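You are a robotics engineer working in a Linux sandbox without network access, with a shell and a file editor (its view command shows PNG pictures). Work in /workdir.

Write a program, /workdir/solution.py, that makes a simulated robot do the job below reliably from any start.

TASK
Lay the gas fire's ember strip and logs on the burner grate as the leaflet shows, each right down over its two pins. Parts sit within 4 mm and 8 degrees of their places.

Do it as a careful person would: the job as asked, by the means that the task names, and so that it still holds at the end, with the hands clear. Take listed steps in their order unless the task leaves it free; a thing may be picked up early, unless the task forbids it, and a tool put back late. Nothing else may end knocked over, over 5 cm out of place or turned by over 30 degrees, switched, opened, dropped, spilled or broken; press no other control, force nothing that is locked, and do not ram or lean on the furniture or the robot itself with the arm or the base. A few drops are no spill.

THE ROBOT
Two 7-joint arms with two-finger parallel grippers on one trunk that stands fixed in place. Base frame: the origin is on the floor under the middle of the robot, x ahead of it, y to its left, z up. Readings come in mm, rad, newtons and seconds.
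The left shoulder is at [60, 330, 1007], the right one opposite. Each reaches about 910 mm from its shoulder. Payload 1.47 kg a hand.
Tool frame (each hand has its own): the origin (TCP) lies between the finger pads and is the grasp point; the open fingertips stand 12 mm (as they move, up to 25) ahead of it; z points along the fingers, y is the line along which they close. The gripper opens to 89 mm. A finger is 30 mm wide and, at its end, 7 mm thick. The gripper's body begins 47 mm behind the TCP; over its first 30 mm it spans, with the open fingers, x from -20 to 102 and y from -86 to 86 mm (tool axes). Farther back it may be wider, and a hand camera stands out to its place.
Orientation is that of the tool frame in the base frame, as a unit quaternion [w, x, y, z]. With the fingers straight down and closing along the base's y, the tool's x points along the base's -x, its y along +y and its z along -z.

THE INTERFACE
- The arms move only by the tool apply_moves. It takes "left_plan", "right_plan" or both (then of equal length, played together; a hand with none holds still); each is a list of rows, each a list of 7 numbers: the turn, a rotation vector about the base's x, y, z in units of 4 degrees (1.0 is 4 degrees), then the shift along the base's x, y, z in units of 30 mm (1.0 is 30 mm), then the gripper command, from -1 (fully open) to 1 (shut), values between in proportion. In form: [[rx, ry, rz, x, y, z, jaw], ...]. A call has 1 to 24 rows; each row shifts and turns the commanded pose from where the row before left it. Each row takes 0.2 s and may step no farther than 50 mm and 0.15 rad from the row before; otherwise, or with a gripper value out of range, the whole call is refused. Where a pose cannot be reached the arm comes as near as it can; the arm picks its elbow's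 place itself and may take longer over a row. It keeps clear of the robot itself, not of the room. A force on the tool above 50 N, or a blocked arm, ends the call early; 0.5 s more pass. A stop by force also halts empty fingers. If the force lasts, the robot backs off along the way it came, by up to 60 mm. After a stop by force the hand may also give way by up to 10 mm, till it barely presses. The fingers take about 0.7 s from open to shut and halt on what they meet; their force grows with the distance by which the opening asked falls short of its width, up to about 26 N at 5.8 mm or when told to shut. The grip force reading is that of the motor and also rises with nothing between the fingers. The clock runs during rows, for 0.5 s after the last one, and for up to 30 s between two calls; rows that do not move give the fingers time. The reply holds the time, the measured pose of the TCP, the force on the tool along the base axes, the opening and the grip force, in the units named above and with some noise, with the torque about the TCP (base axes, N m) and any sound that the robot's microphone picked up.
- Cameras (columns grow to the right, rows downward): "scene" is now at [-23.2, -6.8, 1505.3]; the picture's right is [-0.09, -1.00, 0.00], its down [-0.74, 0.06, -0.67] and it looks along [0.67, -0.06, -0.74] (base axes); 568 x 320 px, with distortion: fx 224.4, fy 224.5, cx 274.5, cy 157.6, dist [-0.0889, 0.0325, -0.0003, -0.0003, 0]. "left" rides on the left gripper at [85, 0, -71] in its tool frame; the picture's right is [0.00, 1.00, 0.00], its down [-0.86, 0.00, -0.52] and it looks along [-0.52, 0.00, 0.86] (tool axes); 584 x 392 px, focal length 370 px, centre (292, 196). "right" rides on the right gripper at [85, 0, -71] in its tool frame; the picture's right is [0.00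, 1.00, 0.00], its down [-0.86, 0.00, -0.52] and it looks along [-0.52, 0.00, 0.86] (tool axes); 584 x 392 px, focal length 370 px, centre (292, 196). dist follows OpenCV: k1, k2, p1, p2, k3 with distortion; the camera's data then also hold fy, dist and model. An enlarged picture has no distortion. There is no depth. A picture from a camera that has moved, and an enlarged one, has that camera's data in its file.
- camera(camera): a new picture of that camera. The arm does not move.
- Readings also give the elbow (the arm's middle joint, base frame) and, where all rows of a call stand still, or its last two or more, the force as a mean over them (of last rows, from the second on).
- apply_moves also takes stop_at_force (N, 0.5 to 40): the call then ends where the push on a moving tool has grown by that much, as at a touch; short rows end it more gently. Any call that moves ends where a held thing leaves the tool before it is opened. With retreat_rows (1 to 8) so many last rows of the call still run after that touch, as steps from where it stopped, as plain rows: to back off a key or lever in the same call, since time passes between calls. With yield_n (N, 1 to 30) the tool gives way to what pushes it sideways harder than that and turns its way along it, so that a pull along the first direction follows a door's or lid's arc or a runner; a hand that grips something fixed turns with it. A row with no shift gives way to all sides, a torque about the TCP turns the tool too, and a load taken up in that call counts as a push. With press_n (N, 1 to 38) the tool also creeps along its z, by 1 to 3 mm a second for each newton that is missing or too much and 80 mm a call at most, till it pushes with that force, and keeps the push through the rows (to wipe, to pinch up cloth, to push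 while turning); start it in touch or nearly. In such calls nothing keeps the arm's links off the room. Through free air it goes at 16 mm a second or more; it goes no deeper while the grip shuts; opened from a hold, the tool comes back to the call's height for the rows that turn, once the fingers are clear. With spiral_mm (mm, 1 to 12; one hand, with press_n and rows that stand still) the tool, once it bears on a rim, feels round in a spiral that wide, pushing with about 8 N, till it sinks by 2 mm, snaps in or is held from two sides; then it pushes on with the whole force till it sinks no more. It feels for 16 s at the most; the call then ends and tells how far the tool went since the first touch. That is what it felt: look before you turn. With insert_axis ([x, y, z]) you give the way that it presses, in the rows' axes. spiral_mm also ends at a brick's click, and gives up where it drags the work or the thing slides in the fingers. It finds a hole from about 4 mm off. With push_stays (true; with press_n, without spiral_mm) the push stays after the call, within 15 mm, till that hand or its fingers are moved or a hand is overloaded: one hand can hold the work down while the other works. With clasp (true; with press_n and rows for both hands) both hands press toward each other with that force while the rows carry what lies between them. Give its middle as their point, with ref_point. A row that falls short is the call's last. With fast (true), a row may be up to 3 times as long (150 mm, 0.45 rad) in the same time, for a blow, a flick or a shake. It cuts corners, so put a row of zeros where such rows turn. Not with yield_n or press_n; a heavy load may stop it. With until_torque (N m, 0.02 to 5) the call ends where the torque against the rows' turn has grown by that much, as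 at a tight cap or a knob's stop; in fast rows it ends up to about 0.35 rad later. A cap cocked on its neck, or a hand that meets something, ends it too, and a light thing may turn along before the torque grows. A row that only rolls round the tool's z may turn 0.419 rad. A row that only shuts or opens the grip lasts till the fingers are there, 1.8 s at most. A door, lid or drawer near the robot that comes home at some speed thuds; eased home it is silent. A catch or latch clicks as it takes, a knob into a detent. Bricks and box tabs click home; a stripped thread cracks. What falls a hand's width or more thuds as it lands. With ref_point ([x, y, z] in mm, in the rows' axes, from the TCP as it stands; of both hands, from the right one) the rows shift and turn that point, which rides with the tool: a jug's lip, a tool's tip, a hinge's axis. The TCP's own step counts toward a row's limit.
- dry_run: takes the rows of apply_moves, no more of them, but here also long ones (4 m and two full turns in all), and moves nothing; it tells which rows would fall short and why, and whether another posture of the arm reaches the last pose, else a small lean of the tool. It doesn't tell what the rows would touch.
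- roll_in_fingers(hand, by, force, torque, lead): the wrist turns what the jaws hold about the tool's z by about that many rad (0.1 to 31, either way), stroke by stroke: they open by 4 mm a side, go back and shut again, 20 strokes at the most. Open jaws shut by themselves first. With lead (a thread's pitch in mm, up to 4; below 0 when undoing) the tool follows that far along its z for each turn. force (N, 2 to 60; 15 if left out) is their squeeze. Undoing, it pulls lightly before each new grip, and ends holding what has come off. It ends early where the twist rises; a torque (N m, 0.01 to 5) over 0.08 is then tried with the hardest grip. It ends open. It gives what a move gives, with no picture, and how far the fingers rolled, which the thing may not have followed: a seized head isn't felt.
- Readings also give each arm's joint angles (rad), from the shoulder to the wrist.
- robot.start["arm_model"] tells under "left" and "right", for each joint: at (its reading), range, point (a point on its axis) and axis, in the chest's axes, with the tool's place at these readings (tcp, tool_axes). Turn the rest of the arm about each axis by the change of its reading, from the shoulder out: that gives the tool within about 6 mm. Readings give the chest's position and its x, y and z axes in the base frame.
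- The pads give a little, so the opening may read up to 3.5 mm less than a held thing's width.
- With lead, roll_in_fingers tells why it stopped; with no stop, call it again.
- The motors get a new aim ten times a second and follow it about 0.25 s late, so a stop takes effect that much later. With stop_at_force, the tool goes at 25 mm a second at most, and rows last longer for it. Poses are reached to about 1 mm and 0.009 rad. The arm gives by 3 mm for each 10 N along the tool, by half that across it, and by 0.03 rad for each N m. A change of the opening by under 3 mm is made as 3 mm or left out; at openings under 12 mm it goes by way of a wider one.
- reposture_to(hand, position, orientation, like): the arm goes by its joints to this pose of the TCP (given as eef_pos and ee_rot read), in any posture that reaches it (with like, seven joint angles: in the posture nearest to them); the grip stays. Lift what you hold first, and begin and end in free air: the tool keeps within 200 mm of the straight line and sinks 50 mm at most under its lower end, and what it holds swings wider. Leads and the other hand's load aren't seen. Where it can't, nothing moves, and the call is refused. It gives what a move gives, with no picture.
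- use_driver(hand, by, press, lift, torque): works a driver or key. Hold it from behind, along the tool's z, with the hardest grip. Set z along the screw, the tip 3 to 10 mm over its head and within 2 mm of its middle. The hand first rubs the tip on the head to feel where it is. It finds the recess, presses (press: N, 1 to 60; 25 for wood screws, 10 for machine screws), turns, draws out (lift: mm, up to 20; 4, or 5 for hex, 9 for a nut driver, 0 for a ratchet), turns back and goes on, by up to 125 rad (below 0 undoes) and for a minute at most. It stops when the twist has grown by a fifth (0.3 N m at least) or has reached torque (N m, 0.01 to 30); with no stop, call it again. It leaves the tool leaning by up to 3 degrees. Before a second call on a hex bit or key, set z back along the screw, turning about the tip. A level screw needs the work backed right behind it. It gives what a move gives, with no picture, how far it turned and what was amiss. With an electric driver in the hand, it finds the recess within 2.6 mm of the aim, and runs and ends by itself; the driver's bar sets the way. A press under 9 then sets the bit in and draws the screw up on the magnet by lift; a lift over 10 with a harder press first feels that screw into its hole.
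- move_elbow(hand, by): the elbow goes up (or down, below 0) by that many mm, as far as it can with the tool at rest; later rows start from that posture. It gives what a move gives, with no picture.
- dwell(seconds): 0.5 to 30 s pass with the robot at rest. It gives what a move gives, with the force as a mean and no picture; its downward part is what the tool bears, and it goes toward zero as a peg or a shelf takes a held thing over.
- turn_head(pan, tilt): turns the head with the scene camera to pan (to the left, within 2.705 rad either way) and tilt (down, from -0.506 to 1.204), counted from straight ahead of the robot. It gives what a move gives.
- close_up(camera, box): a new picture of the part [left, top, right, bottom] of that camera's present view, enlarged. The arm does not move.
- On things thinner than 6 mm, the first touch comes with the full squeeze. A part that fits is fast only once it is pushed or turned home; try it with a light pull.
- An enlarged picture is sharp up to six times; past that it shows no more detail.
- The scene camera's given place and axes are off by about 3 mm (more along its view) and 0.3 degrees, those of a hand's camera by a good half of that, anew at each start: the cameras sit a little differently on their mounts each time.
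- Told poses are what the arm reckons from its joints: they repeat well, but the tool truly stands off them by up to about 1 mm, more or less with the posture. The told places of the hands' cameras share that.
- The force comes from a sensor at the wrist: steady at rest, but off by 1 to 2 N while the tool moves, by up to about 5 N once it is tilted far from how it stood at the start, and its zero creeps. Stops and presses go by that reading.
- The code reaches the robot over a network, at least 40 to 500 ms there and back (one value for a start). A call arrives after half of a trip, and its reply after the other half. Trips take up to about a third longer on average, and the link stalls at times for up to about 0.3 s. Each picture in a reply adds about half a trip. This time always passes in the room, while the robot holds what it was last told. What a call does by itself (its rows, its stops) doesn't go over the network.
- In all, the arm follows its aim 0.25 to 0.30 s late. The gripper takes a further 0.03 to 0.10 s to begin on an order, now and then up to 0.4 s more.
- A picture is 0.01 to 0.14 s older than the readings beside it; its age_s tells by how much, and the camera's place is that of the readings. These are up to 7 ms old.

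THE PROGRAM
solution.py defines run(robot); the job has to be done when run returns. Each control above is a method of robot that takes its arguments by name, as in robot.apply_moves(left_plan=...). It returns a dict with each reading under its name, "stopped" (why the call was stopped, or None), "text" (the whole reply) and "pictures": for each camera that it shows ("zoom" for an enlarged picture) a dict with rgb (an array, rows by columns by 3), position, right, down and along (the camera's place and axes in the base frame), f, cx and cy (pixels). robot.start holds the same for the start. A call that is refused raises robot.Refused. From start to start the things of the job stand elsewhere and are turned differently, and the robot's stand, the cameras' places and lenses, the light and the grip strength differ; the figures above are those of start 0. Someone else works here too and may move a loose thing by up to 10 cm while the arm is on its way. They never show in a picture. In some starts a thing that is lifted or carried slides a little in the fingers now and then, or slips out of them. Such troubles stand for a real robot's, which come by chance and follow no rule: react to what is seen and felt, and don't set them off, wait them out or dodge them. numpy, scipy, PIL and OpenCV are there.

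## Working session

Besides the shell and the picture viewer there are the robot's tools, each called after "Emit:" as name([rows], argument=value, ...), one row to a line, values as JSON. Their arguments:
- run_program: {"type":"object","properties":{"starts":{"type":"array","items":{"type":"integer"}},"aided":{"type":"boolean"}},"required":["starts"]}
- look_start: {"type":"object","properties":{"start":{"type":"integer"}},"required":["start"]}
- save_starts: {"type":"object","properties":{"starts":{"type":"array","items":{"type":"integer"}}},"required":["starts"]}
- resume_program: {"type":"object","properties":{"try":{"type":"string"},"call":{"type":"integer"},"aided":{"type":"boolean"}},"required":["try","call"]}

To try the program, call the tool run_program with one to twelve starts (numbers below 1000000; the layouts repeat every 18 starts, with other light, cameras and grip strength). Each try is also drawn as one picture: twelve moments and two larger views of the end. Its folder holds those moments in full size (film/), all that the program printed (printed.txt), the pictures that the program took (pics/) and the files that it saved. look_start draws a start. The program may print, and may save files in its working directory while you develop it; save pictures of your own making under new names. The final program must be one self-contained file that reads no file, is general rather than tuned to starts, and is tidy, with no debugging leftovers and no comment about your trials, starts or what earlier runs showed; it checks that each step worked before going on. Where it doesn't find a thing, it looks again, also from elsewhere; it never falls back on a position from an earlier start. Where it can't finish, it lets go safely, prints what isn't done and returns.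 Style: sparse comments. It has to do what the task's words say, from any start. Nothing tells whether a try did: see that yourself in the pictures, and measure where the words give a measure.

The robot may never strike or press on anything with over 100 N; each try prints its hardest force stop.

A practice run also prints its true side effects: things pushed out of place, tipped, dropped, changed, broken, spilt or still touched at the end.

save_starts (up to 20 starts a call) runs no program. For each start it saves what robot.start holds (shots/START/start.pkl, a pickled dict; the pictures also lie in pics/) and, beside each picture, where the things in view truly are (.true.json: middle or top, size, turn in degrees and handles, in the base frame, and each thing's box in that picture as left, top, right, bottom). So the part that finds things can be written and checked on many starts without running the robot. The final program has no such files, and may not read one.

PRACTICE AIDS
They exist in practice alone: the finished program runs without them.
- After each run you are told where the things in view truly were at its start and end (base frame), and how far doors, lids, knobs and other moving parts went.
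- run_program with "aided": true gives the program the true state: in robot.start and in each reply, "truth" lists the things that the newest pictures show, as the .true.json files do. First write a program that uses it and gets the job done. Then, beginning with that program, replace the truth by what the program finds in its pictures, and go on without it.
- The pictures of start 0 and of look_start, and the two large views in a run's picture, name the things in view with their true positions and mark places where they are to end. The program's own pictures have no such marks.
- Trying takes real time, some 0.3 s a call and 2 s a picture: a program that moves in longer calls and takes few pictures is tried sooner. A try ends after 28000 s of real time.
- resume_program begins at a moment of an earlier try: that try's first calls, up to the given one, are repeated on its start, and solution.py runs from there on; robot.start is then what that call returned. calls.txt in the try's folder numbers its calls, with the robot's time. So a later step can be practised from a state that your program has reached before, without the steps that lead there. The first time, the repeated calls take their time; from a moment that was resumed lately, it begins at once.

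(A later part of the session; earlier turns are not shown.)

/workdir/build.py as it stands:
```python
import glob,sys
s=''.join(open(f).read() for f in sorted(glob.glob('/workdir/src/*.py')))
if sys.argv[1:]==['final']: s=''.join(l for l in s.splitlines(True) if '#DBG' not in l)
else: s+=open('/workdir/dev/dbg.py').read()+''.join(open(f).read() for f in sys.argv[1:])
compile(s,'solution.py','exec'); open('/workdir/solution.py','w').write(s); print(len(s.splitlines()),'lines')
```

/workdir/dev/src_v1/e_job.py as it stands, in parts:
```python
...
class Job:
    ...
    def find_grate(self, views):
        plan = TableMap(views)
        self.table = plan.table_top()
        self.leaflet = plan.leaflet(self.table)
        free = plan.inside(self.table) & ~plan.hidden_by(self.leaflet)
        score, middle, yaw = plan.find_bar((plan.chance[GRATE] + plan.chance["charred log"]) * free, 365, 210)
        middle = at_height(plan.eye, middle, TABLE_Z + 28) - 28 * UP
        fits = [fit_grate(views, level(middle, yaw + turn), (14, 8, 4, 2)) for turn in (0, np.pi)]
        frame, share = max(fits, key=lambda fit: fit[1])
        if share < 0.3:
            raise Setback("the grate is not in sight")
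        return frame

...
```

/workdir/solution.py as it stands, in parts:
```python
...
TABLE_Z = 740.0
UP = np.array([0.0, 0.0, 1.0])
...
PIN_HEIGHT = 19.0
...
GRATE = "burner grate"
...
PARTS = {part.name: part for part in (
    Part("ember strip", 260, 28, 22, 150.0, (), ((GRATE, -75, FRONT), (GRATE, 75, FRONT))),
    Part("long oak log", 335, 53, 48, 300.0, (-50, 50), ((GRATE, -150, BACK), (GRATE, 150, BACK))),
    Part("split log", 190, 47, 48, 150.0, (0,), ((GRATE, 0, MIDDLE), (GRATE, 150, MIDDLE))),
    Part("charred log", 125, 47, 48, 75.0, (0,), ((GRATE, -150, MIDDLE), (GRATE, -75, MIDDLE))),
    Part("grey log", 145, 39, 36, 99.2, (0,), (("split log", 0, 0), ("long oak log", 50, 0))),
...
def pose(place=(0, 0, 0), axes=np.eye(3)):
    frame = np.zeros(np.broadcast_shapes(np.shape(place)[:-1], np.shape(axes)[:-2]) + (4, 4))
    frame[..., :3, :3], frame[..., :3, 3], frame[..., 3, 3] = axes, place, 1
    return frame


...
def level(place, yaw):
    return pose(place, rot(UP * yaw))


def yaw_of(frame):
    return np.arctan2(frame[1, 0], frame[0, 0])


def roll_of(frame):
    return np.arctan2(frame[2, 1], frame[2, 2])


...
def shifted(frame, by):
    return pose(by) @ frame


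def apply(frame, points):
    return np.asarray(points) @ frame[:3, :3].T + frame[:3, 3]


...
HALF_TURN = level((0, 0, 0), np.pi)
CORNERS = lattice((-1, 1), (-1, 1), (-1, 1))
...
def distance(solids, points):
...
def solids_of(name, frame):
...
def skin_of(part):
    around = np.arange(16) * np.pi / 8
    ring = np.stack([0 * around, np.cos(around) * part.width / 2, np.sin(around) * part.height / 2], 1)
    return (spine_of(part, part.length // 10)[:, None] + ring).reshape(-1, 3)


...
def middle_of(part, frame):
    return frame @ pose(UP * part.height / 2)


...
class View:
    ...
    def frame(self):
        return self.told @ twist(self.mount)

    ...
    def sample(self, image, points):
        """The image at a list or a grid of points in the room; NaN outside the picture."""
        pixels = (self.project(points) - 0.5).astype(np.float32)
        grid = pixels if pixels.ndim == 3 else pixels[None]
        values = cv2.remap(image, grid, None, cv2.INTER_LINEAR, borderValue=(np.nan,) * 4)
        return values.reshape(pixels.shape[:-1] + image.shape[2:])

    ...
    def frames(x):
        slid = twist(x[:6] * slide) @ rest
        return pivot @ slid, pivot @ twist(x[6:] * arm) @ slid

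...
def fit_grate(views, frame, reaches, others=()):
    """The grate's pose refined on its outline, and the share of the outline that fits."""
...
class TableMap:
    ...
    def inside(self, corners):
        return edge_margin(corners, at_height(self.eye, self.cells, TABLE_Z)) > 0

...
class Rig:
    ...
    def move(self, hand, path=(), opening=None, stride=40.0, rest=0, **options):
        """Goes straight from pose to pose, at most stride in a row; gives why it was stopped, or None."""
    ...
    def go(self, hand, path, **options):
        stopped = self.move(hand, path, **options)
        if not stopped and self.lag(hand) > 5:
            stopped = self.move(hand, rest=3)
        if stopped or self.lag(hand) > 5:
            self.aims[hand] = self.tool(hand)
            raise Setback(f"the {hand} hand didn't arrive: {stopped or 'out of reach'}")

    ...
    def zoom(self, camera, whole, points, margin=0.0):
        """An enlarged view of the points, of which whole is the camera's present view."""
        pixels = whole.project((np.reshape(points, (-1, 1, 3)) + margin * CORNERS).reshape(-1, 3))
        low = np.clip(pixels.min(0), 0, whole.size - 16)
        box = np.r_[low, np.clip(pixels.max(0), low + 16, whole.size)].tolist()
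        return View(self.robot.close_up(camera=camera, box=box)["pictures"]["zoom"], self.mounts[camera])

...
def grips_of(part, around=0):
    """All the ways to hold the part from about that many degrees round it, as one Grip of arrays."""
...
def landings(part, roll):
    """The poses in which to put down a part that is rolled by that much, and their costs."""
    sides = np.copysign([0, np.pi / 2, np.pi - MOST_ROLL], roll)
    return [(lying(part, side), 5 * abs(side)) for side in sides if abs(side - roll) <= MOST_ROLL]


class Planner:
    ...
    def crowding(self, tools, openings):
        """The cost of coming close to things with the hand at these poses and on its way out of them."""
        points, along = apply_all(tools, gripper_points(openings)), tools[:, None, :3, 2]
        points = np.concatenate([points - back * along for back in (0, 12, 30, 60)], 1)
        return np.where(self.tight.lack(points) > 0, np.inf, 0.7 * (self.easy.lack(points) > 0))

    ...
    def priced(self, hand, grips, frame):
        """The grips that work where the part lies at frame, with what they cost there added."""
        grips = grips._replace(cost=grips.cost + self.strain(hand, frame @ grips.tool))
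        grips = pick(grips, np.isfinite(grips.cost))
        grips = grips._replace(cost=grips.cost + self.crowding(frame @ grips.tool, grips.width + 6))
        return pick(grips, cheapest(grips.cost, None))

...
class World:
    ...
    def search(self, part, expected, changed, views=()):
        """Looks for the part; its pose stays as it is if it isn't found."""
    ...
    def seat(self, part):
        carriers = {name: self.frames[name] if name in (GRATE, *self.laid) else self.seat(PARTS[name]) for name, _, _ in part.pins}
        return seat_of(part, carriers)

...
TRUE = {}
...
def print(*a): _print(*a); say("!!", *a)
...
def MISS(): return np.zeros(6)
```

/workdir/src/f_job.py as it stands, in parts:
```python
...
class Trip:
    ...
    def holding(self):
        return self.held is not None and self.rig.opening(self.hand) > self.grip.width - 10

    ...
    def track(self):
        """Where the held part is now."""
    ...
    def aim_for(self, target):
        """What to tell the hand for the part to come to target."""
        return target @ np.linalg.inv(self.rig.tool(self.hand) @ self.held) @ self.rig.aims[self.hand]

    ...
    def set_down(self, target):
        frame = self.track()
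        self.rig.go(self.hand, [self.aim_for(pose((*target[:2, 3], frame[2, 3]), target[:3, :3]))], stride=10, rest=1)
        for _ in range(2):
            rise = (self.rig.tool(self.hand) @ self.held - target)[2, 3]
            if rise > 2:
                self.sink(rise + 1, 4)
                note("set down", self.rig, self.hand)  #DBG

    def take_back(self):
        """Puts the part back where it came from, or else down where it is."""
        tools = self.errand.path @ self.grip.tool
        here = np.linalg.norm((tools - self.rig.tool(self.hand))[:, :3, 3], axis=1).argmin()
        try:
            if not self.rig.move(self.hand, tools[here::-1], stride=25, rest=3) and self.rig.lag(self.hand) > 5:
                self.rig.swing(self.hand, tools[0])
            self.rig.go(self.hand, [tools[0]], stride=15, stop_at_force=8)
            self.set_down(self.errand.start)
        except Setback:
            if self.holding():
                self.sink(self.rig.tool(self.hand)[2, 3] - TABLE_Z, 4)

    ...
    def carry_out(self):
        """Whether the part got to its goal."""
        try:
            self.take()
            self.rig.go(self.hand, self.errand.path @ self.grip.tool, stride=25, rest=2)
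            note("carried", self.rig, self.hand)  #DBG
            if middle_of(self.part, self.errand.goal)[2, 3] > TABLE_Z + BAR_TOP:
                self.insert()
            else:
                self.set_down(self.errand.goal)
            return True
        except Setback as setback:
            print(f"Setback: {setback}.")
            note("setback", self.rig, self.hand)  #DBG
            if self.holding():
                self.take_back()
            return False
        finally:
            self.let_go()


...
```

View /workdir/dev/v1.png

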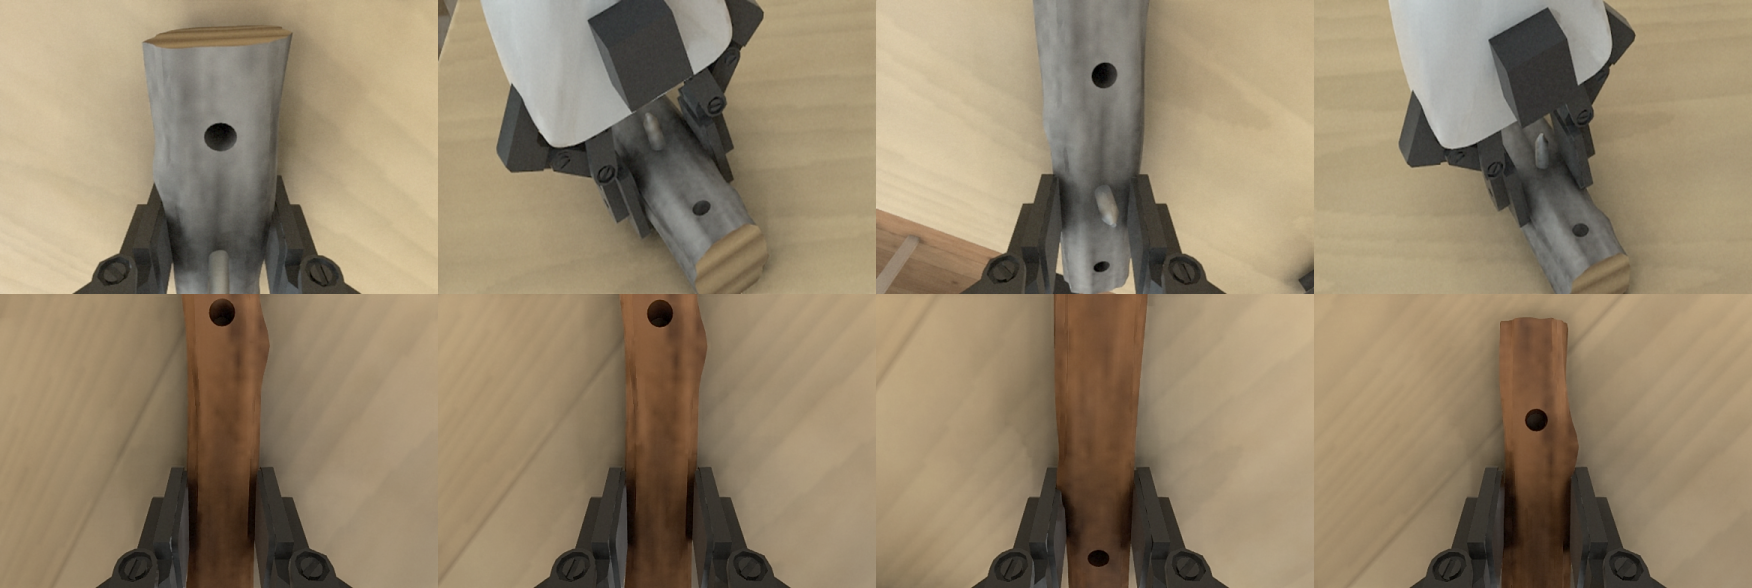

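```bash
cd /workdir && python3 - <<'EOF'
p='src/f_job.py'; s=open(p).read()
old='''        frame = self.track()
        self.rig.go(self.hand, [self.aim_for(pose((*target[:2, 3], frame[2, 3]), target[:3, :3]))], stride=10, rest=1)
'''
new='''        frame = self.track()
        if apply(frame, skin_of(self.part))[:, 2].min() > TABLE_Z + 3:
            above = pose((*target[:2, 3], frame[2, 3]), target[:3, :3])
            self.rig.move(self.hand, [self.aim_for(above)], stride=5, stop_at_force=8, rest=1)
'''
assert old in s; s=s.replace(old,new)
old='''        except Setback:
            if self.holding():'''
new='''        except (Setback, self.rig.robot.Refused):
            if self.holding():'''
assert old in s; s=s.replace(old,new)
old='''        except Setback as setback:
            print(f"Setback'''
new='''        except (Setback, self.rig.robot.Refused) as setback:
            print(f"Setback'''
assert old in s; s=s.replace(old,new)
open(p,'w').write(s)
EOF
python3 build.py final && awk 'length>120{print FILENAME":"FNR": "$0}' solution.py; python3 -m pyflakes solution.py 2>&1 | head; python3 - <<'EOF'
import ast,re,collections
src=open('/workdir/solution.py').read(); t=ast.parse(src)
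names=collections.Counter(re.findall(r'[A-Za-z_]\w*',src))
for n in ast.walk(t):
    if isinstance(n,(ast.FunctionDef,ast.ClassDef)) and names[n.name]<2: print('unused',n.name)
    if isinstance(n,ast.FunctionDef):
        loads={x.id for x in ast.walk(n) if isinstance(x,ast.Name) and isinstance(x.ctx,ast.Load)}
        stores={x.id for x in ast.walk(n) if isinstance(x,ast.Name) and isinstance(x.ctx,ast.Store)}|{a.arg for a in n.args.args}
        u=stores-loads-{'_','self'}
        if u: print(n.name,'unused vars',u)
for n in t.body:
    if isinstance(n,ast.Assign):
        for x in ast.walk(n.targets[0]):
            if isinstance(x,ast.Name) and names[x.id]<2: print('unused const',x.id)
print([l for l in src.splitlines() if re.search(r'\b(say|note|versus|TRUE|MISS|Spy|open)\(',l)])
print(re.findall(r'\n\n\n\n+.*',src)); print(re.findall(r'[^\n]\n\n# -+ .*',src))
EOF
grep -n "#" solution.py
```

```text
1615 lines
solution.py:544:         _, labels, stats, _ = cv2.connectedComponentsWithStats(cv2.morphologyEx(bare, cv2.MORPH_OPEN, np.ones((19, 19))))
solution.py:573:         return cv2.morphologyEx((abs(step) > (0.15, 0.05, 0.07)).any(2).astype(np.uint8), cv2.MORPH_CLOSE, np.ones((7, 7))) > 0
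solution.py:603:         chance = (self.chance[part.name] + self.chance[GRATE] * (part.name == "charred log")) * (free & self.inside(table))
solution.py:653:             rim = spine[:, end] + radius * (np.sin(arc) * side[:, end] + way * np.cos(arc) * (abs(slant) * ahead)[:, end])
solution.py:656:         inside, outside = [np.nan_to_num(self.view.sample(self.maps[blur], np.hstack(points))) for points in (inside, outside)]
solution.py:672:         return (np.nan_to_num(beside[0] - np.maximum(*beside[1:]) - 0.1).clip(-0.1, 0.7)).sum(1) * (facing > 0.3) * facing ** 0.5
solution.py:985:     costs += ((10 - bite).clip(0) / 4) ** 2 + (17 - bite).clip(0) / 15 + 3 * (abs(offset) > min(part.length / 2 - 30, 80))
solution.py:1112:         onward = [(hand, self.priced(hand, grips_of(self.part), goal)) for hand in SIDE for goal in (seat, seat @ HALF_TURN)]
solution.py:1114:         for (hand, grips), (landing, cost) in itertools.product(self.takings(start).items(), landings(self.part, roll_of(start))):
solution.py:1139:         flat, radius = level((*middle_of(part, start)[:2, 3], TABLE_Z), yaw_of(start)), 0.26 * (part.width + part.height)
solution.py:1155:         costs += sum(self.crowding(shifted(tools, -8 * UP), 0 * lean + 6) for tools in (firsts, (firsts + lasts) / 2, lasts))
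solution.py:1191:         return self.leaflet + [solid for name, frame in self.frames.items() if name != but for solid in solids_of(name, frame)]
solution.py:1221:         return max((fit_grate(views, level(middle, yaw + turn), (14, 8, 4, 2)) for turn in (0, np.pi)), key=lambda fit: fit[1])
solution.py:1239:         views = [rig.zoom("scene", rig.overview, apply(frame, (x, -15, 45) + CORNERS * (105, 130, 30))) for x in (-90, 90)]
solution.py:1340:         carriers = {name: self.frames[name] if name in (GRATE, *self.laid) else self.seat(PARTS[name]) for name, _, _ in part.pins}
solution.py:1468:             self.rig.go(self.hand, [shifted(self.rig.aims[self.hand], (PIN_HEIGHT + 10 - rise.min()) * UP)], stride=5, rest=2)
solution.py:1549:         loose = [other for name, other in PARTS.items() if name in self.world.frames and name not in (part.name, *self.world.laid)]
solution.py:1551:                 distance(solids_of(part.name, frame), apply(self.world.frames[other.name], skin_of(other))).min() < within]
python3.13: No module named pyflakes
unused run
[]
[]
[]
26:# span: between its holes; studs: x of the pins that it carries; pins: (carrier, x, y) of those that it goes over
39:# Mean and spread of (log green, log red/green, log green/blue), counted from the table top's.
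54:# ---------------------------------------------------------------- geometry
123:# A box whose edges along x are rounded.
210:# ---------------------------------------------------------------- seeing
269:# Says that points of a thing lie at those seen (camera frame) along the weights, which are 1 / uncertainty long.
456:    free &= points[:, 2] > TABLE_Z + 35  # lower edges merge with the shadow
726:# ---------------------------------------------------------------- the robot
898:# ---------------------------------------------------------------- planning
900:SAG = 10.0  # room under a carried part for sliding in the fingers
901:MOST_ROLL = 1.25  # by which one grip can roll a part and still set it right down
935:# A finger's points are counted from the inner edge of its tip; the housing's lie in the tool frame.
950:# tool: its pose in the part's frame; width: the part's between the fingers
953:# The shut fingers go from the tool pose first to last on a part's back, which rolls it.
1142:        if abs(roll) > 2.6 and part.height < 0.8 * part.width:  # on so flat a back it only slides
1169:# ---------------------------------------------------------------- keeping track of things
1349:            # The pins tell about as much as the cameras do.
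1354:# ---------------------------------------------------------------- the job
```

```bash
cd /workdir && cp -r src dev/src_v2 && python3 - <<'EOF'
import glob
F={p:open(p).read() for p in sorted(glob.glob('src/*.py'))}
def rep(old,new):
    hits=[p for p,s in F.items() if old in s]
    assert len(hits)==1 and F[hits[0]].count(old)==1,(old,hits)
    F[hits[0]]=F[hits[0]].replace(old,new)
rep('''        _, labels, stats, _ = cv2.connectedComponentsWithStats(cv2.morphologyEx(bare, cv2.MORPH_OPEN, np.ones((19, 19))))
''','''        bare = cv2.morphologyEx(bare, cv2.MORPH_OPEN, np.ones((19, 19)))
        _, labels, stats, _ = cv2.connectedComponentsWithStats(bare)
''')
rep('''        return cv2.morphologyEx((abs(step) > (0.15, 0.05, 0.07)).any(2).astype(np.uint8), cv2.MORPH_CLOSE, np.ones((7, 7))) > 0
''','''        changed = (abs(step) > (0.15, 0.05, 0.07)).any(2).astype(np.uint8)
        return cv2.morphologyEx(changed, cv2.MORPH_CLOSE, np.ones((7, 7))) > 0
''')
rep('''        chance = (self.chance[part.name] + self.chance[GRATE] * (part.name == "charred log")) * (free & self.inside(table))
''','''        chance = self.chance[part.name] + self.chance[GRATE] * (part.name == "charred log")
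        chance = chance * (free & self.inside(table))
''')
rep('''            rim = spine[:, end] + radius * (np.sin(arc) * side[:, end] + way * np.cos(arc) * (abs(slant) * ahead)[:, end])
''','''            bow = np.sin(arc) * side[:, end] + way * np.cos(arc) * (abs(slant) * ahead)[:, end]
            rim = spine[:, end] + radius * bow
''')
rep('''        inside, outside = [np.nan_to_num(self.view.sample(self.maps[blur], np.hstack(points))) for points in (inside, outside)]
        return inside.mean(1) - outside.mean(1)
''','''        inside, outside = [self.view.sample(self.maps[blur], np.hstack(points)) for points in (inside, outside)]
        return np.nan_to_num(inside).mean(1) - np.nan_to_num(outside).mean(1)
''')
rep('''        return (np.nan_to_num(beside[0] - np.maximum(*beside[1:]) - 0.1).clip(-0.1, 0.7)).sum(1) * (facing > 0.3) * facing ** 0.5
''','''        darker = np.nan_to_num(beside[0] - np.maximum(*beside[1:]) - 0.1).clip(-0.1, 0.7)
        return darker.sum(1) * (facing > 0.3) * facing ** 0.5
''')
rep('''    costs += ((10 - bite).clip(0) / 4) ** 2 + (17 - bite).clip(0) / 15 + 3 * (abs(offset) > min(part.length / 2 - 30, 80))
''','''    costs += ((10 - bite).clip(0) / 4) ** 2 + (17 - bite).clip(0) / 15
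    costs += 3 * (abs(offset) > min(part.length / 2 - 30, 80))
''')
rep('''        onward = [(hand, self.priced(hand, grips_of(self.part), goal)) for hand in SIDE for goal in (seat, seat @ HALF_TURN)]
        legs = []
        for (hand, grips), (landing, cost) in itertools.product(self.takings(start).items(), landings(self.part, roll_of(start))):
''','''        onward = [(hand, self.priced(hand, grips_of(self.part), goal))
                  for hand in SIDE for goal in (seat, seat @ HALF_TURN)]
        takings, legs = self.takings(start).items(), []
        for (hand, grips), (landing, cost) in itertools.product(takings, landings(self.part, roll_of(start))):
''')
rep('''        flat, radius = level((*middle_of(part, start)[:2, 3], TABLE_Z), yaw_of(start)), 0.26 * (part.width + part.height)
''','''        flat = level((*middle_of(part, start)[:2, 3], TABLE_Z), yaw_of(start))
        radius = 0.26 * (part.width + part.height)
''')
rep('''        costs += sum(self.crowding(shifted(tools, -8 * UP), 0 * lean + 6) for tools in (firsts, (firsts + lasts) / 2, lasts))
''','''        for tools in (firsts, (firsts + lasts) / 2, lasts):
            costs += self.crowding(shifted(tools, -8 * UP), np.full(len(tools), 6))
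''')
rep('''        return self.leaflet + [solid for name, frame in self.frames.items() if name != but for solid in solids_of(name, frame)]
''','''        return sum((solids_of(name, frame) for name, frame in self.frames.items() if name != but), list(self.leaflet))
''')
rep('''        return max((fit_grate(views, level(middle, yaw + turn), (14, 8, 4, 2)) for turn in (0, np.pi)), key=lambda fit: fit[1])
''','''        fits = [fit_grate(views, level(middle, yaw + turn), (14, 8, 4, 2)) for turn in (0, np.pi)]
        return max(fits, key=lambda fit: fit[1])
''')
rep('''        views = [rig.zoom("scene", rig.overview, apply(frame, (x, -15, 45) + CORNERS * (105, 130, 30))) for x in (-90, 90)]
''','''        halves = [apply(frame, (x, -15, 45) + CORNERS * (105, 130, 30)) for x in (-90, 90)]
        views = [rig.zoom("scene", rig.overview, half) for half in halves]
''')
rep('''        carriers = {name: self.frames[name] if name in (GRATE, *self.laid) else self.seat(PARTS[name]) for name, _, _ in part.pins}
''','''        carriers = {name: self.frames[name] if name in (GRATE, *self.laid) else self.seat(PARTS[name])
                    for name, _, _ in part.pins}
''')
rep('''            self.rig.go(self.hand, [shifted(self.rig.aims[self.hand], (PIN_HEIGHT + 10 - rise.min()) * UP)], stride=5, rest=2)
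''','''            lifted = shifted(self.rig.aims[self.hand], (PIN_HEIGHT + 10 - rise.min()) * UP)
            self.rig.go(self.hand, [lifted], stride=5, rest=2)
''')
rep('''        loose = [other for name, other in PARTS.items() if name in self.world.frames and name not in (part.name, *self.world.laid)]
        return [other for other in loose if
                distance(solids_of(part.name, frame), apply(self.world.frames[other.name], skin_of(other))).min() < within]
''','''        frames, solids = self.world.frames, solids_of(part.name, frame)
        loose = [other for name, other in PARTS.items() if name in frames and name not in (part.name, *self.world.laid)]
        return [other for other in loose if distance(solids, apply(frames[other.name], skin_of(other))).min() < within]
''')
for p,s in F.items(): open(p,'w').write(s)
EOF
python3 build.py final && awk 'length>120{print FNR": "$0}' solution.py; sed -n '720,728p' solution.py; tail -32 solution.py; grep -n "truth\|open(" solution.py
```

```text
1628 lines
        (mouths,), (facing,) = witness.mouths(frame[None])
        sightings += filter(None, (sight_hole(witness.view, frame, mouth, 7) for mouth in mouths if facing > 0.4))
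    pivot = middle_of(part, rolled(part, frame, -roll_of(frame)))
    frame = fit_pose(frame, sightings, freedom * (3, 1, 1, 0, 1.5, 1.5) + (0, 0, 0.5, 0.2, 0, 0), pivot)[0]
    frames = rolled(part, frame, np.array([0, np.pi]))
    odds = 0.02 * frames[:, 2, 2]
    for witness in witnesses:
        odds += witness.studs(frames) if part.studs else witness.pattern(frames, bark) if bark else 0
    return frames[odds.argmax()], clarity
        goal = None
        if isinstance(errand, Stroke):
            roll_over(self.rig, errand)
        elif Trip(self.rig, planner, errand).carry_out():
            goal = errand.goal
        else:
            self.failed[planner.part.name].append(errand.grip)
        self.world.survey(planner.part, goal)
        return True

    def build(self):
        self.world.explore()
        stalled = False
        while due := self.due():
            if any(self.advance(part) for part in due):
                stalled = False
            elif stalled:
                found = due[0].name in self.world.frames
                raise Setback(f"the {due[0].name} " + ("could not be laid" if found else "is not to be found"))
            else:
                stalled = True
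                for part in due:
                    self.world.survey(part)


def run(robot):
    job = Job(robot)
    try:
        job.build()
        print("All seven parts are down over their pins.")
    except (Setback, robot.Refused) as setback:
        print(f"Stopped: {setback}. Not laid:", ", ".join(name for name in PARTS if name not in job.world.laid))
```

Emit:
run_program(starts=[100,101,102,103,104,105,106,107,108,109,110,111])

```text
start 100: the program ran to its end; ended at 426 s after 302 calls; force stops 0; side effects: none; picture: runs/026_start100/film.png
truly, at the start (base frame, mm): burner grate middle [696.0, -63.0, 778.0], turned -94.0 degrees; ember strip middle [699.0, 280.0, 751.0], turned 2.0 degrees; long oak log middle [742.0, 200.0, 773.0], turned -1.0 degrees; charred log middle [732.0, -601.0, 773.0], turned -87.0 degrees; split log middle [647.0, -314.0, 773.0], turned -1.0 degrees; birch log middle [665.0, -411.0, 767.0], turned -1.0 degrees; grey log middle [656.0, 377.0, 767.0], turned 23.0 degrees; thin branch middle [878.0, -445.0, 753.0], turned 97.0 degrees
truly, at the end (base frame, mm): burner grate middle [696.0, -63.0, 778.0], turned -94.0 degrees; ember strip middle [632.0, -47.0, 801.0], turned -94.0 degrees; long oak log middle [777.0, -57.0, 823.0], turned -94.0 degrees; charred log middle [689.0, 63.0, 823.0], turned 86.0 degrees; split log middle [676.0, -124.0, 823.0], turned 86.0 degrees; birch log middle [735.0, 27.0, 865.0], turned -37.0 degrees; grey log middle [724.0, -115.0, 865.0], turned 10.0 degrees; thin branch middle [729.0, -44.0, 887.0], turned -95.0 degrees
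All seven parts are down over their pins.

start 101: the program ran to its end; ended at 661 s after 458 calls; force stops 0; side effects: none; picture: runs/026_start101/film.png
truly, at the start (base frame, mm): burner grate middle [663.0, -162.0, 778.0], turned -89.0 degrees; ember strip middle [777.0, 201.0, 751.0], turned 6.0 degrees; long oak log middle [712.0, 102.0, 773.0], turned 1.0 degrees; charred log middle [650.0, -626.0, 773.0], turned 21.0 degrees; split log middle [625.0, -420.0, 773.0], turned -1.0 degrees; birch log middle [603.0, -521.0, 767.0], turned -9.0 degrees; grey log middle [703.0, 346.0, 767.0], turned 36.0 degrees; thin branch middle [882.0, -516.0, 753.0], turned -99.0 degrees
truly, at the end (base frame, mm): burner grate middle [663.0, -162.0, 778.0], turned -89.0 degrees; ember strip middle [598.0, -151.0, 801.0], turned -89.0 degrees; long oak log middle [742.0, -148.0, 823.0], turned 91.0 degrees; charred log middle [646.0, -38.0, 823.0], turned 91.0 degrees; split log middle [649.0, -225.0, 823.0], turned 91.0 degrees; birch log middle [694.0, -67.0, 865.0], turned -32.0 degrees; grey log middle [697.0, -212.0, 865.0], turned 16.0 degrees; thin branch middle [696.0, -140.0, 887.0], turned -89.0 degrees
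Setback: the long oak log is no longer where it was.
Setback: the right hand didn't arrive: stopped in row 8 (right hand): the held thing left the tool; the commanded pose is now the measured one.
All seven parts are down over their pins.

start 102: the program ran to its end; ended at 567 s after 340 calls; force stops 0; side effects: none; picture: runs/026_start102/film.png
truly, at the start (base frame, mm): burner grate middle [708.0, -103.0, 778.0], turned -84.0 degrees; ember strip middle [668.0, 255.0, 751.0], turned 6.0 degrees; long oak log middle [710.0, 145.0, 773.0], turned 0.0 degrees; charred log middle [633.0, -613.0, 773.0], turned -18.0 degrees; split log middle [735.0, -348.0, 773.0], turned 1.0 degrees; birch log middle [618.0, -453.0, 767.0], turned 174.0 degrees; grey log middle [648.0, 421.0, 767.0], turned 125.0 degrees; thin branch middle [854.0, -489.0, 753.0], turned 176.0 degrees
truly, at the end (base frame, mm): burner grate middle [708.0, -103.0, 778.0], turned -84.0 degrees; ember strip middle [642.0, -98.0, 801.0], turned 96.0 degrees; long oak log middle [787.0, -83.0, 823.0], turned 96.0 degrees; charred log middle [681.0, 19.0, 823.0], turned 96.0 degrees; split log middle [698.0, -167.0, 823.0], turned -85.0 degrees; birch log middle [731.0, -7.0, 865.0], turned 153.0 degrees; grey log middle [928.0, -78.0, 805.0], turned 20.0 degrees; thin branch middle [854.0, -489.0, 753.0], turned 176.0 degrees
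Setback: the right hand didn't arrive: stopped in row 5 (right hand): the held thing left the tool; the commanded pose is now the measured one.
Stopped: the grey log is not to be found. Not laid: grey log, thin branch

start 103: the program ran to its end; ended at 542 s after 313 calls; force stops 0; side effects: none; picture: runs/026_start103/film.png
truly, at the start (base frame, mm): burner grate middle [737.0, -179.0, 778.0], turned -175.0 degrees; ember strip middle [694.0, 134.0, 751.0], turned 10.0 degrees; long oak log middle [726.0, 44.0, 773.0], turned -2.0 degrees; charred log middle [690.0, -659.0, 773.0], turned 175.0 degrees; split log middle [655.0, -456.0, 773.0], turned 175.0 degrees; birch log middle [632.0, -545.0, 767.0], turned 6.0 degrees; grey log middle [600.0, 215.0, 767.0], turned 6.0 degrees; thin branch middle [838.0, -560.0, 753.0], turned 102.0 degrees
truly, at the end (base frame, mm): burner grate middle [737.0, -179.0, 778.0], turned -175.0 degrees; ember strip middle [743.0, -112.0, 801.0], turned 6.0 degrees; long oak log middle [757.0, -257.0, 823.0], turned 5.0 degrees; charred log middle [859.0, -151.0, 823.0], turned -175.0 degrees; split log middle [672.0, -169.0, 823.0], turned -174.0 degrees; birch log middle [832.0, -201.0, 865.0], turned 63.0 degrees; grey log middle [689.0, -215.0, 865.0], turned -70.0 degrees; thin branch middle [760.0, -207.0, 887.0], turned -174.0 degrees
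All seven parts are down over their pins.

start 104: the program ran to its end; ended at 415 s after 309 calls; force stops 0; side effects: none; picture: runs/026_start104/film.png
truly, at the start (base frame, mm): burner grate middle [742.0, -118.0, 778.0], turned -6.0 degrees; ember strip middle [715.0, 241.0, 751.0], turned 4.0 degrees; long oak log middle [752.0, 129.0, 773.0], turned 12.0 degrees; charred log middle [593.0, -599.0, 773.0], turned -47.0 degrees; split log middle [626.0, -330.0, 773.0], turned -14.0 degrees; birch log middle [610.0, -425.0, 767.0], turned -5.0 degrees; grey log middle [750.0, 385.0, 767.0], turned 85.0 degrees; thin branch middle [903.0, -485.0, 753.0], turned -174.0 degrees
truly, at the end (base frame, mm): burner grate middle [742.0, -118.0, 778.0], turned -6.0 degrees; ember strip middle [722.0, -182.0, 801.0], turned -6.0 degrees; long oak log middle [739.0, -37.0, 823.0], turned -6.0 degrees; charred log middle [617.0, -119.0, 823.0], turned -6.0 degrees; split log middle [803.0, -140.0, 823.0], turned -6.0 degrees; birch log middle [653.0, -75.0, 865.0], turned 50.0 degrees; grey log middle [796.0, -92.0, 865.0], turned 98.0 degrees; thin branch middle [724.0, -84.0, 887.0], turned 173.0 degrees
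All seven parts are down over their pins.

start 105: the program ran to its end; ended at 817 s after 479 calls; force stops 0; side effects: none; picture: runs/026_start105/film.png
truly, at the start (base frame, mm): burner grate middle [652.0, -153.0, 778.0], turned -92.0 degrees; ember strip middle [704.0, 186.0, 751.0], turned 0.0 degrees; long oak log middle [710.0, 99.0, 773.0], turned -1.0 degrees; charred log middle [645.0, -679.0, 773.0], turned -125.0 degrees; split log middle [720.0, -420.0, 773.0], turned 1.0 degrees; birch log middle [623.0, -549.0, 767.0], turned 1.0 degrees; grey log middle [694.0, 297.0, 767.0], turned 57.0 degrees; thin branch middle [815.0, -260.0, 753.0], turned 92.0 degrees
truly, at the end (base frame, mm): burner grate middle [652.0, -153.0, 778.0], turned -92.0 degrees; ember strip middle [587.0, -138.0, 801.0], turned -91.0 degrees; long oak log middle [734.0, -142.0, 823.0], turned 88.0 degrees; charred log middle [641.0, -27.0, 823.0], turned -91.0 degrees; split log middle [636.0, -215.0, 823.0], turned -92.0 degrees; birch log middle [688.0, -61.0, 865.0], turned -35.0 degrees; grey log middle [685.0, -203.0, 865.0], turned 14.0 degrees; thin branch middle [687.0, -132.0, 887.0], turned 88.0 degrees
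Setback: the left hand didn't arrive: out of reach.
Setback: the right hand didn't arrive: stopped in row 5 (right hand): the held thing left the tool; the commanded pose is now the measured one.
All seven parts are down over their pins.

start 106: the program ran to its end; ended at 584 s after 370 calls; force stops 0; side effects: none; picture: runs/026_start106/film.png
truly, at the start (base frame, mm): burner grate middle [700.0, -109.0, 778.0], turned -89.0 degrees; ember strip middle [733.0, 240.0, 751.0], turned 2.0 degrees; long oak log middle [750.0, 147.0, 773.0], turned -6.0 degrees; charred log middle [753.0, -577.0, 773.0], turned 86.0 degrees; split log middle [641.0, -358.0, 773.0], turned 176.0 degrees; birch log middle [716.0, -455.0, 767.0], turned 0.0 degrees; grey log middle [713.0, 334.0, 767.0], turned -33.0 degrees; thin branch middle [878.0, -368.0, 753.0], turned 180.0 degrees
truly, at the end (base frame, mm): burner grate middle [700.0, -109.0, 778.0], turned -89.0 degrees; ember strip middle [633.0, -98.0, 801.0], turned -89.0 degrees; long oak log middle [781.0, -96.0, 823.0], turned 91.0 degrees; charred log middle [681.0, 16.0, 823.0], turned -89.0 degrees; split log middle [686.0, -172.0, 823.0], turned -89.0 degrees; birch log middle [731.0, -15.0, 865.0], turned -32.0 degrees; grey log middle [734.0, -160.0, 865.0], turned 15.0 degrees; thin branch middle [733.0, -87.0, 887.0], turned -89.0 degrees
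All seven parts are down over their pins.

start 107: the program ran to its end; ended at 790 s after 428 calls; force stops 0; side effects: none; picture: runs/026_start107/film.png
truly, at the start (base frame, mm): burner grate middle [711.0, -165.0, 778.0], turned -94.0 degrees; ember strip middle [688.0, 211.0, 751.0], turned 176.0 degrees; long oak log middle [723.0, 87.0, 773.0], turned -2.0 degrees; charred log middle [567.0, -598.0, 773.0], turned 93.0 degrees; split log middle [663.0, -417.0, 773.0], turned 4.0 degrees; birch log middle [671.0, -564.0, 767.0], turned -88.0 degrees; grey log middle [712.0, 324.0, 767.0], turned -56.0 degrees; thin branch middle [837.0, -584.0, 753.0], turned 55.0 degrees
truly, at the end (base frame, mm): burner grate middle [711.0, -165.0, 778.0], turned -94.0 degrees; ember strip middle [647.0, -148.0, 801.0], turned 86.0 degrees; long oak log middle [792.0, -159.0, 823.0], turned 86.0 degrees; charred log middle [705.0, -40.0, 823.0], turned 86.0 degrees; split log middle [692.0, -226.0, 823.0], turned 86.0 degrees; birch log middle [751.0, -74.0, 865.0], turned -37.0 degrees; grey log middle [741.0, -218.0, 865.0], turned 10.0 degrees; thin branch middle [747.0, -146.0, 887.0], turned 86.0 degrees
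Setback: the birch log is no longer where it was.
Setback: the right hand didn't arrive: stopped in row 5 (right hand): the held thing left the tool; the commanded pose is now the measured one.
All seven parts are down over their pins.

start 108: the program ran to its end; ended at 516 s after 364 calls; force stops 0; side effects: none; picture: runs/026_start108/film.png
truly, at the start (base frame, mm): burner grate middle [725.0, -122.0, 778.0], turned -85.0 degrees; ember strip middle [648.0, 235.0, 751.0], turned 5.0 degrees; long oak log middle [743.0, 144.0, 773.0], turned 7.0 degrees; charred log middle [628.0, -609.0, 773.0], turned 127.0 degrees; split log middle [629.0, -382.0, 773.0], turned -1.0 degrees; birch log middle [628.0, -465.0, 767.0], turned 7.0 degrees; grey log middle [623.0, 367.0, 767.0], turned 162.0 degrees; thin branch middle [807.0, -533.0, 753.0], turned -61.0 degrees
truly, at the end (base frame, mm): burner grate middle [725.0, -122.0, 778.0], turned -85.0 degrees; ember strip middle [658.0, -116.0, 801.0], turned 95.0 degrees; long oak log middle [803.0, -102.0, 823.0], turned 95.0 degrees; charred log middle [697.0, 1.0, 823.0], turned -85.0 degrees; split log middle [715.0, -186.0, 823.0], turned 95.0 degrees; birch log middle [748.0, -26.0, 865.0], turned -28.0 degrees; grey log middle [761.0, -169.0, 865.0], turned -160.0 degrees; thin branch middle [754.0, -97.0, 887.0], turned -85.0 degrees
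Setback: the fingers met something over the charred log.
Setback: the right hand didn't arrive: stopped in row 8 (right hand): the held thing left the tool; the commanded pose is now the measured one.
All seven parts are down over their pins.

start 109: the program ran to its end; ended at 634 s after 424 calls; force stops 0; side effects: none; picture: runs/026_start109/film.png
truly, at the start (base frame, mm): burner grate middle [648.0, -125.0, 778.0], turned -89.0 degrees; ember strip middle [746.0, 244.0, 751.0], turned -7.0 degrees; long oak log middle [749.0, 133.0, 773.0], turned 1.0 degrees; charred log middle [627.0, -605.0, 773.0], turned 102.0 degrees; split log middle [640.0, -372.0, 773.0], turned 6.0 degrees; birch log middle [677.0, -472.0, 767.0], turned -1.0 degrees; grey log middle [575.0, 368.0, 767.0], turned -56.0 degrees
truly, at the end (base frame, mm): burner grate middle [648.0, -125.0, 778.0], turned -89.0 degrees; ember strip middle [582.0, -114.0, 801.0], turned -89.0 degrees; long oak log middle [728.0, -110.0, 823.0], turned 91.0 degrees; charred log middle [629.0, 0.0, 823.0], turned -89.0 degrees; split log middle [635.0, -188.0, 823.0], turned 91.0 degrees; birch log middle [678.0, -30.0, 865.0], turned -32.0 degrees; grey log middle [682.0, -174.0, 865.0], turned 16.0 degrees; thin branch middle [679.0, -102.0, 887.0], turned 92.0 degrees
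Setback: the right hand didn't arrive: stopped in row 9 (right hand): the held thing left the tool; the commanded pose is now the measured one.
All seven parts are down over their pins.

start 110: the program ran to its end; ended at 466 s after 327 calls; force stops 0; side effects: none; picture: runs/026_start110/film.png
truly, at the start (base frame, mm): burner grate middle [655.0, -128.0, 778.0], turned -89.0 degrees; ember strip middle [677.0, 255.0, 751.0], turned 14.0 degrees; long oak log middle [724.0, 145.0, 773.0], turned 4.0 degrees; charred log middle [656.0, -589.0, 773.0], turned -74.0 degrees; split log middle [632.0, -375.0, 773.0], turned 0.0 degrees; birch log middle [602.0, -445.0, 767.0], turned -5.0 degrees; grey log middle [684.0, 394.0, 767.0], turned -17.0 degrees; thin branch middle [842.0, -222.0, 753.0], turned -104.0 degrees
truly, at the end (base frame, mm): burner grate middle [655.0, -128.0, 778.0], turned -89.0 degrees; ember strip middle [590.0, -116.0, 801.0], turned -89.0 degrees; long oak log middle [736.0, -114.0, 823.0], turned 91.0 degrees; charred log middle [638.0, -3.0, 823.0], turned 91.0 degrees; split log middle [641.0, -190.0, 823.0], turned 91.0 degrees; birch log middle [687.0, -33.0, 865.0], turned -32.0 degrees; grey log middle [690.0, -178.0, 865.0], turned 16.0 degrees; thin branch middle [687.0, -105.0, 887.0], turned -89.0 degrees
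All seven parts are down over their pins.

start 111: the program ran to its end; ended at 439 s after 306 calls; force stops 0; side effects: none; picture: runs/026_start111/film.png
truly, at the start (base frame, mm): burner grate middle [671.0, -164.0, 778.0], turned -85.0 degrees; ember strip middle [685.0, 187.0, 751.0], turned 179.0 degrees; long oak log middle [710.0, 95.0, 773.0], turned 0.0 degrees; charred log middle [663.0, -663.0, 773.0], turned 179.0 degrees; split log middle [626.0, -413.0, 773.0], turned 3.0 degrees; birch log middle [661.0, -522.0, 767.0], turned -28.0 degrees; grey log middle [649.0, 298.0, 767.0], turned 57.0 degrees; thin branch middle [864.0, -233.0, 753.0], turned -87.0 degrees
truly, at the end (base frame, mm): burner grate middle [671.0, -164.0, 778.0], turned -85.0 degrees; ember strip middle [605.0, -157.0, 801.0], turned -85.0 degrees; long oak log middle [751.0, -145.0, 823.0], turned 95.0 degrees; charred log middle [646.0, -40.0, 823.0], turned -85.0 degrees; split log middle [662.0, -227.0, 823.0], turned 95.0 degrees; birch log middle [696.0, -68.0, 865.0], turned -29.0 degrees; grey log middle [708.0, -211.0, 865.0], turned 19.0 degrees; thin branch middle [702.0, -138.0, 887.0], turned -85.0 degrees
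All seven parts are down over their pins.
```

```bash
cd /workdir && cp solution.py dev/final_026.py; ls runs/026_start102 runs/026_start102/film; ls runs/026_start102/pics | grep png | tail -32 | tr '\n' ' '; tail -75 runs/026_start102/calls.txt | awk '{printf "%s:%s:%s  ",$1,$2,$4}'
```

```text
runs/026_start102:
calls.txt
film
film.png
pics
printed.txt
solution.py

runs/026_start102/film:
00_0s.png
01_25s.png
02_50s.png
03_77s.png
04_104s.png
05_136s.png
06_188s.png
07_240s.png
08_307s.png
09_384s.png
10_475s.png
11_567s.png
312_right.png 313_zoom.png 318_zoom.png 319_zoom.png 320_zoom.png 322_zoom.png 323_zoom.png 324_zoom.png 325_zoom.png 326_zoom.png 329_right.png 331_zoom.png 334_right.png 337_right.png 341_right.png 345_right.png 349_left.png 351_zoom.png 352_zoom.png 353_zoom.png 354_zoom.png 355_zoom.png 356_zoom.png 357_zoom.png 358_zoom.png 362_right.png 364_zoom.png 367_right.png 370_right.png 373_right.png 378_right.png 382_left.png 266:453.4:apply_moves  267:453.7:camera  268:455.3:close_up  269:457.7:apply_moves  270:458.1:camera  271:459.8:close_up  272:463.5:apply_moves  273:464.0:camera  274:465.6:close_up  275:467.2:apply_moves  276:469.2:apply_moves  277:470.7:apply_moves  278:473.9:reposture_to  279:474.2:close_up  280:474.6:close_up  281:475.2:close_up  282:475.6:close_up  283:476.1:close_up  284:476.6:close_up  285:477.1:close_up  286:477.6:close_up  287:482.5:reposture_to  288:485.2:apply_moves  289:485.5:camera  290:488.6:reposture_to  291:489.7:close_up  292:492.3:reposture_to  293:493.9:apply_moves  294:494.4:camera  295:496.4:reposture_to  296:497.9:apply_moves  297:498.4:camera  298:500.4:reposture_to  299:501.9:apply_moves  300:502.2:camera  301:505.6:reposture_to  302:508.6:reposture_to  303:510.2:apply_moves  304:510.6:camera  305:513.0:reposture_to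  306:515.6:reposture_to  307:517.0:apply_moves  308:517.5:camera  309:519.6:reposture_to  310:520.5:close_up  311:521.0:close_up  312:521.5:close_up  313:522.0:close_up  314:522.5:close_up  315:522.9:close_up  316:523.5:close_up  317:523.9:close_up  318:528.8:reposture_to  319:531.0:apply_moves  320:531.4:camera  321:534.3:reposture_to  322:535.2:close_up  323:538.7:reposture_to  324:541.0:apply_moves  325:541.4:camera  326:543.5:reposture_to  327:545.0:apply_moves  328:545.3:camera  329:547.3:reposture_to  330:548.8:apply_moves  331:549.1:camera  332:552.4:reposture_to  333:555.4:reposture_to  334:556.9:apply_moves  335:557.2:camera  336:559.7:reposture_to  337:562.5:reposture_to  338:564.0:apply_moves  339:564.3:camera  340:566.7:reposture_to  
```

View /workdir/runs/026_start102/film.png

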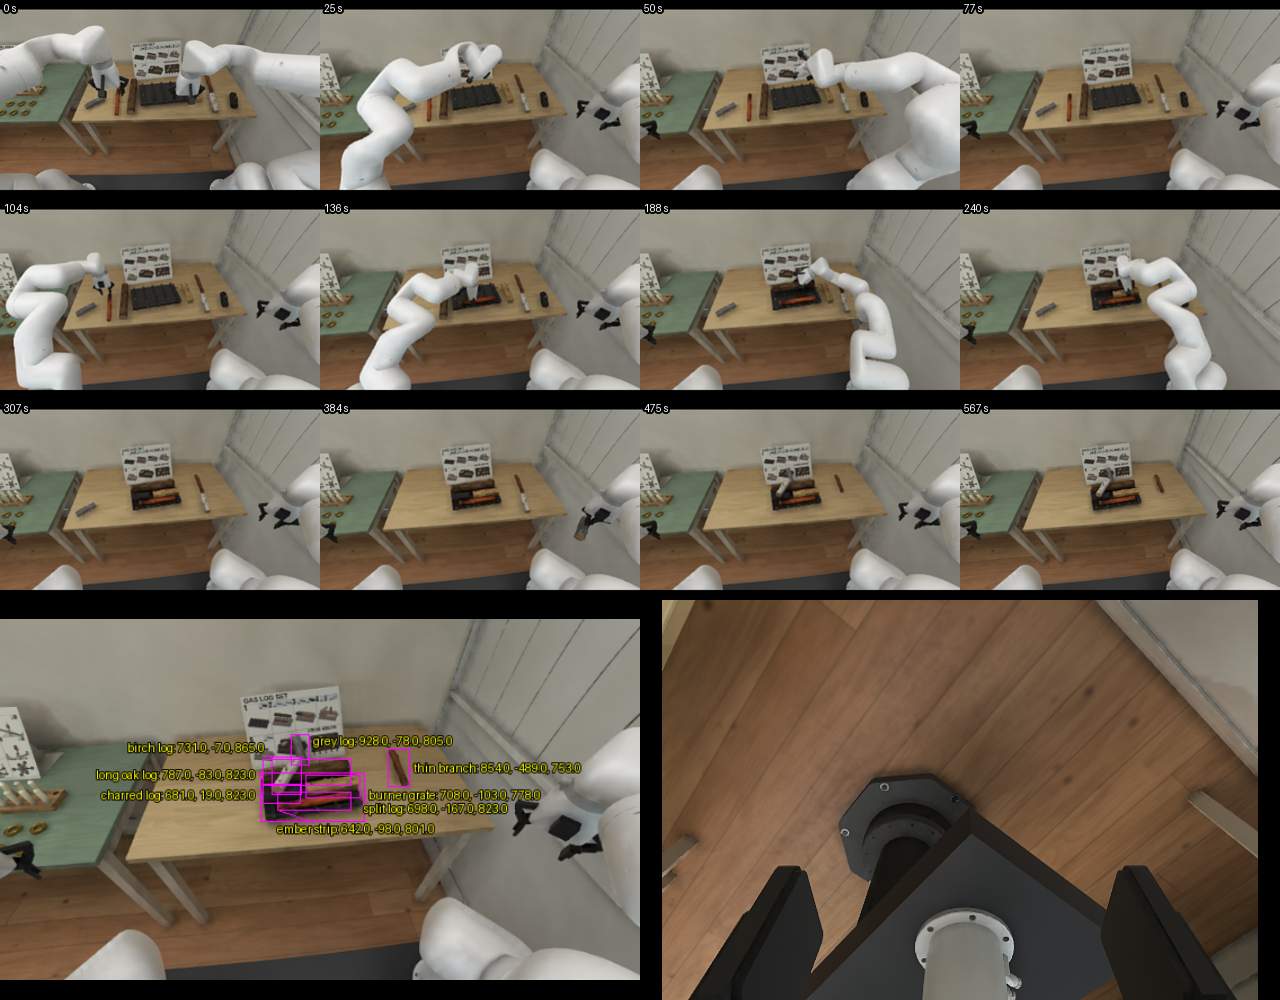

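```bash
cd /workdir && awk '$2>362 && $2<400 {printf "%s:%s:%s  ",$1,$2,$4}' runs/026_start102/calls.txt; echo; ls runs/026_start102/pics | grep png | awk -F_ '$1>=235 && $1<=290' | tr '\n' ' '; python3 - <<'EOF'
import cv2,glob,numpy as np
f=cv2.imread('/workdir/runs/026_start102/film/09_384s.png'); h,w=f.shape[:2]; print(f.shape)
c=cv2.resize(f[int(h*.4):int(h*.85),int(w*.68):],(584,392),interpolation=cv2.INTER_CUBIC)
P=[p for p in sorted(glob.glob('/workdir/runs/026_start102/pics/*_right.png')) if 235<=int(p.split('/')[-1][:3])<=290][:5]; print(P)
ims=[c]+[cv2.imread(p) for p in P]
while len(ims)<6: ims.append(0*c)
cv2.imwrite('/workdir/dev/v2.png',cv2.resize(np.vstack([np.hstack(ims[:3]),np.hstack(ims[3:6])]),None,fx=.75,fy=.75,interpolation=cv2.INTER_AREA))
EOF
```

```text
213:363.2:apply_moves  214:363.6:camera  215:364.1:close_up  216:366.2:apply_moves  217:371.4:apply_moves  218:372.9:apply_moves  219:373.2:camera  220:374.8:close_up  221:377.1:apply_moves  222:379.0:apply_moves  223:380.6:apply_moves  224:384.1:reposture_to  225:384.4:close_up  226:385.0:close_up  227:385.4:close_up  228:385.9:close_up  229:386.4:close_up  230:386.9:close_up  231:387.3:close_up  232:387.8:close_up  233:392.0:reposture_to  234:394.0:apply_moves  235:394.5:camera  236:397.6:reposture_to  237:398.5:close_up  
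238_zoom.png 239_zoom.png 240_zoom.png 241_zoom.png 242_zoom.png 243_zoom.png 244_zoom.png 245_zoom.png 249_right.png 250_zoom.png 254_right.png 255_zoom.png 261_zoom.png 262_zoom.png 263_zoom.png 264_zoom.png 265_zoom.png 266_zoom.png 267_zoom.png 268_zoom.png 271_right.png 273_zoom.png 276_right.png 280_right.png 283_right.png 287_right.png (400, 640, 3)
['/workdir/runs/026_start102/pics/249_right.png', '/workdir/runs/026_start102/pics/254_right.png', '/workdir/runs/026_start102/pics/271_right.png', '/workdir/runs/026_start102/pics/276_right.png', '/workdir/runs/026_start102/pics/280_right.png']
```

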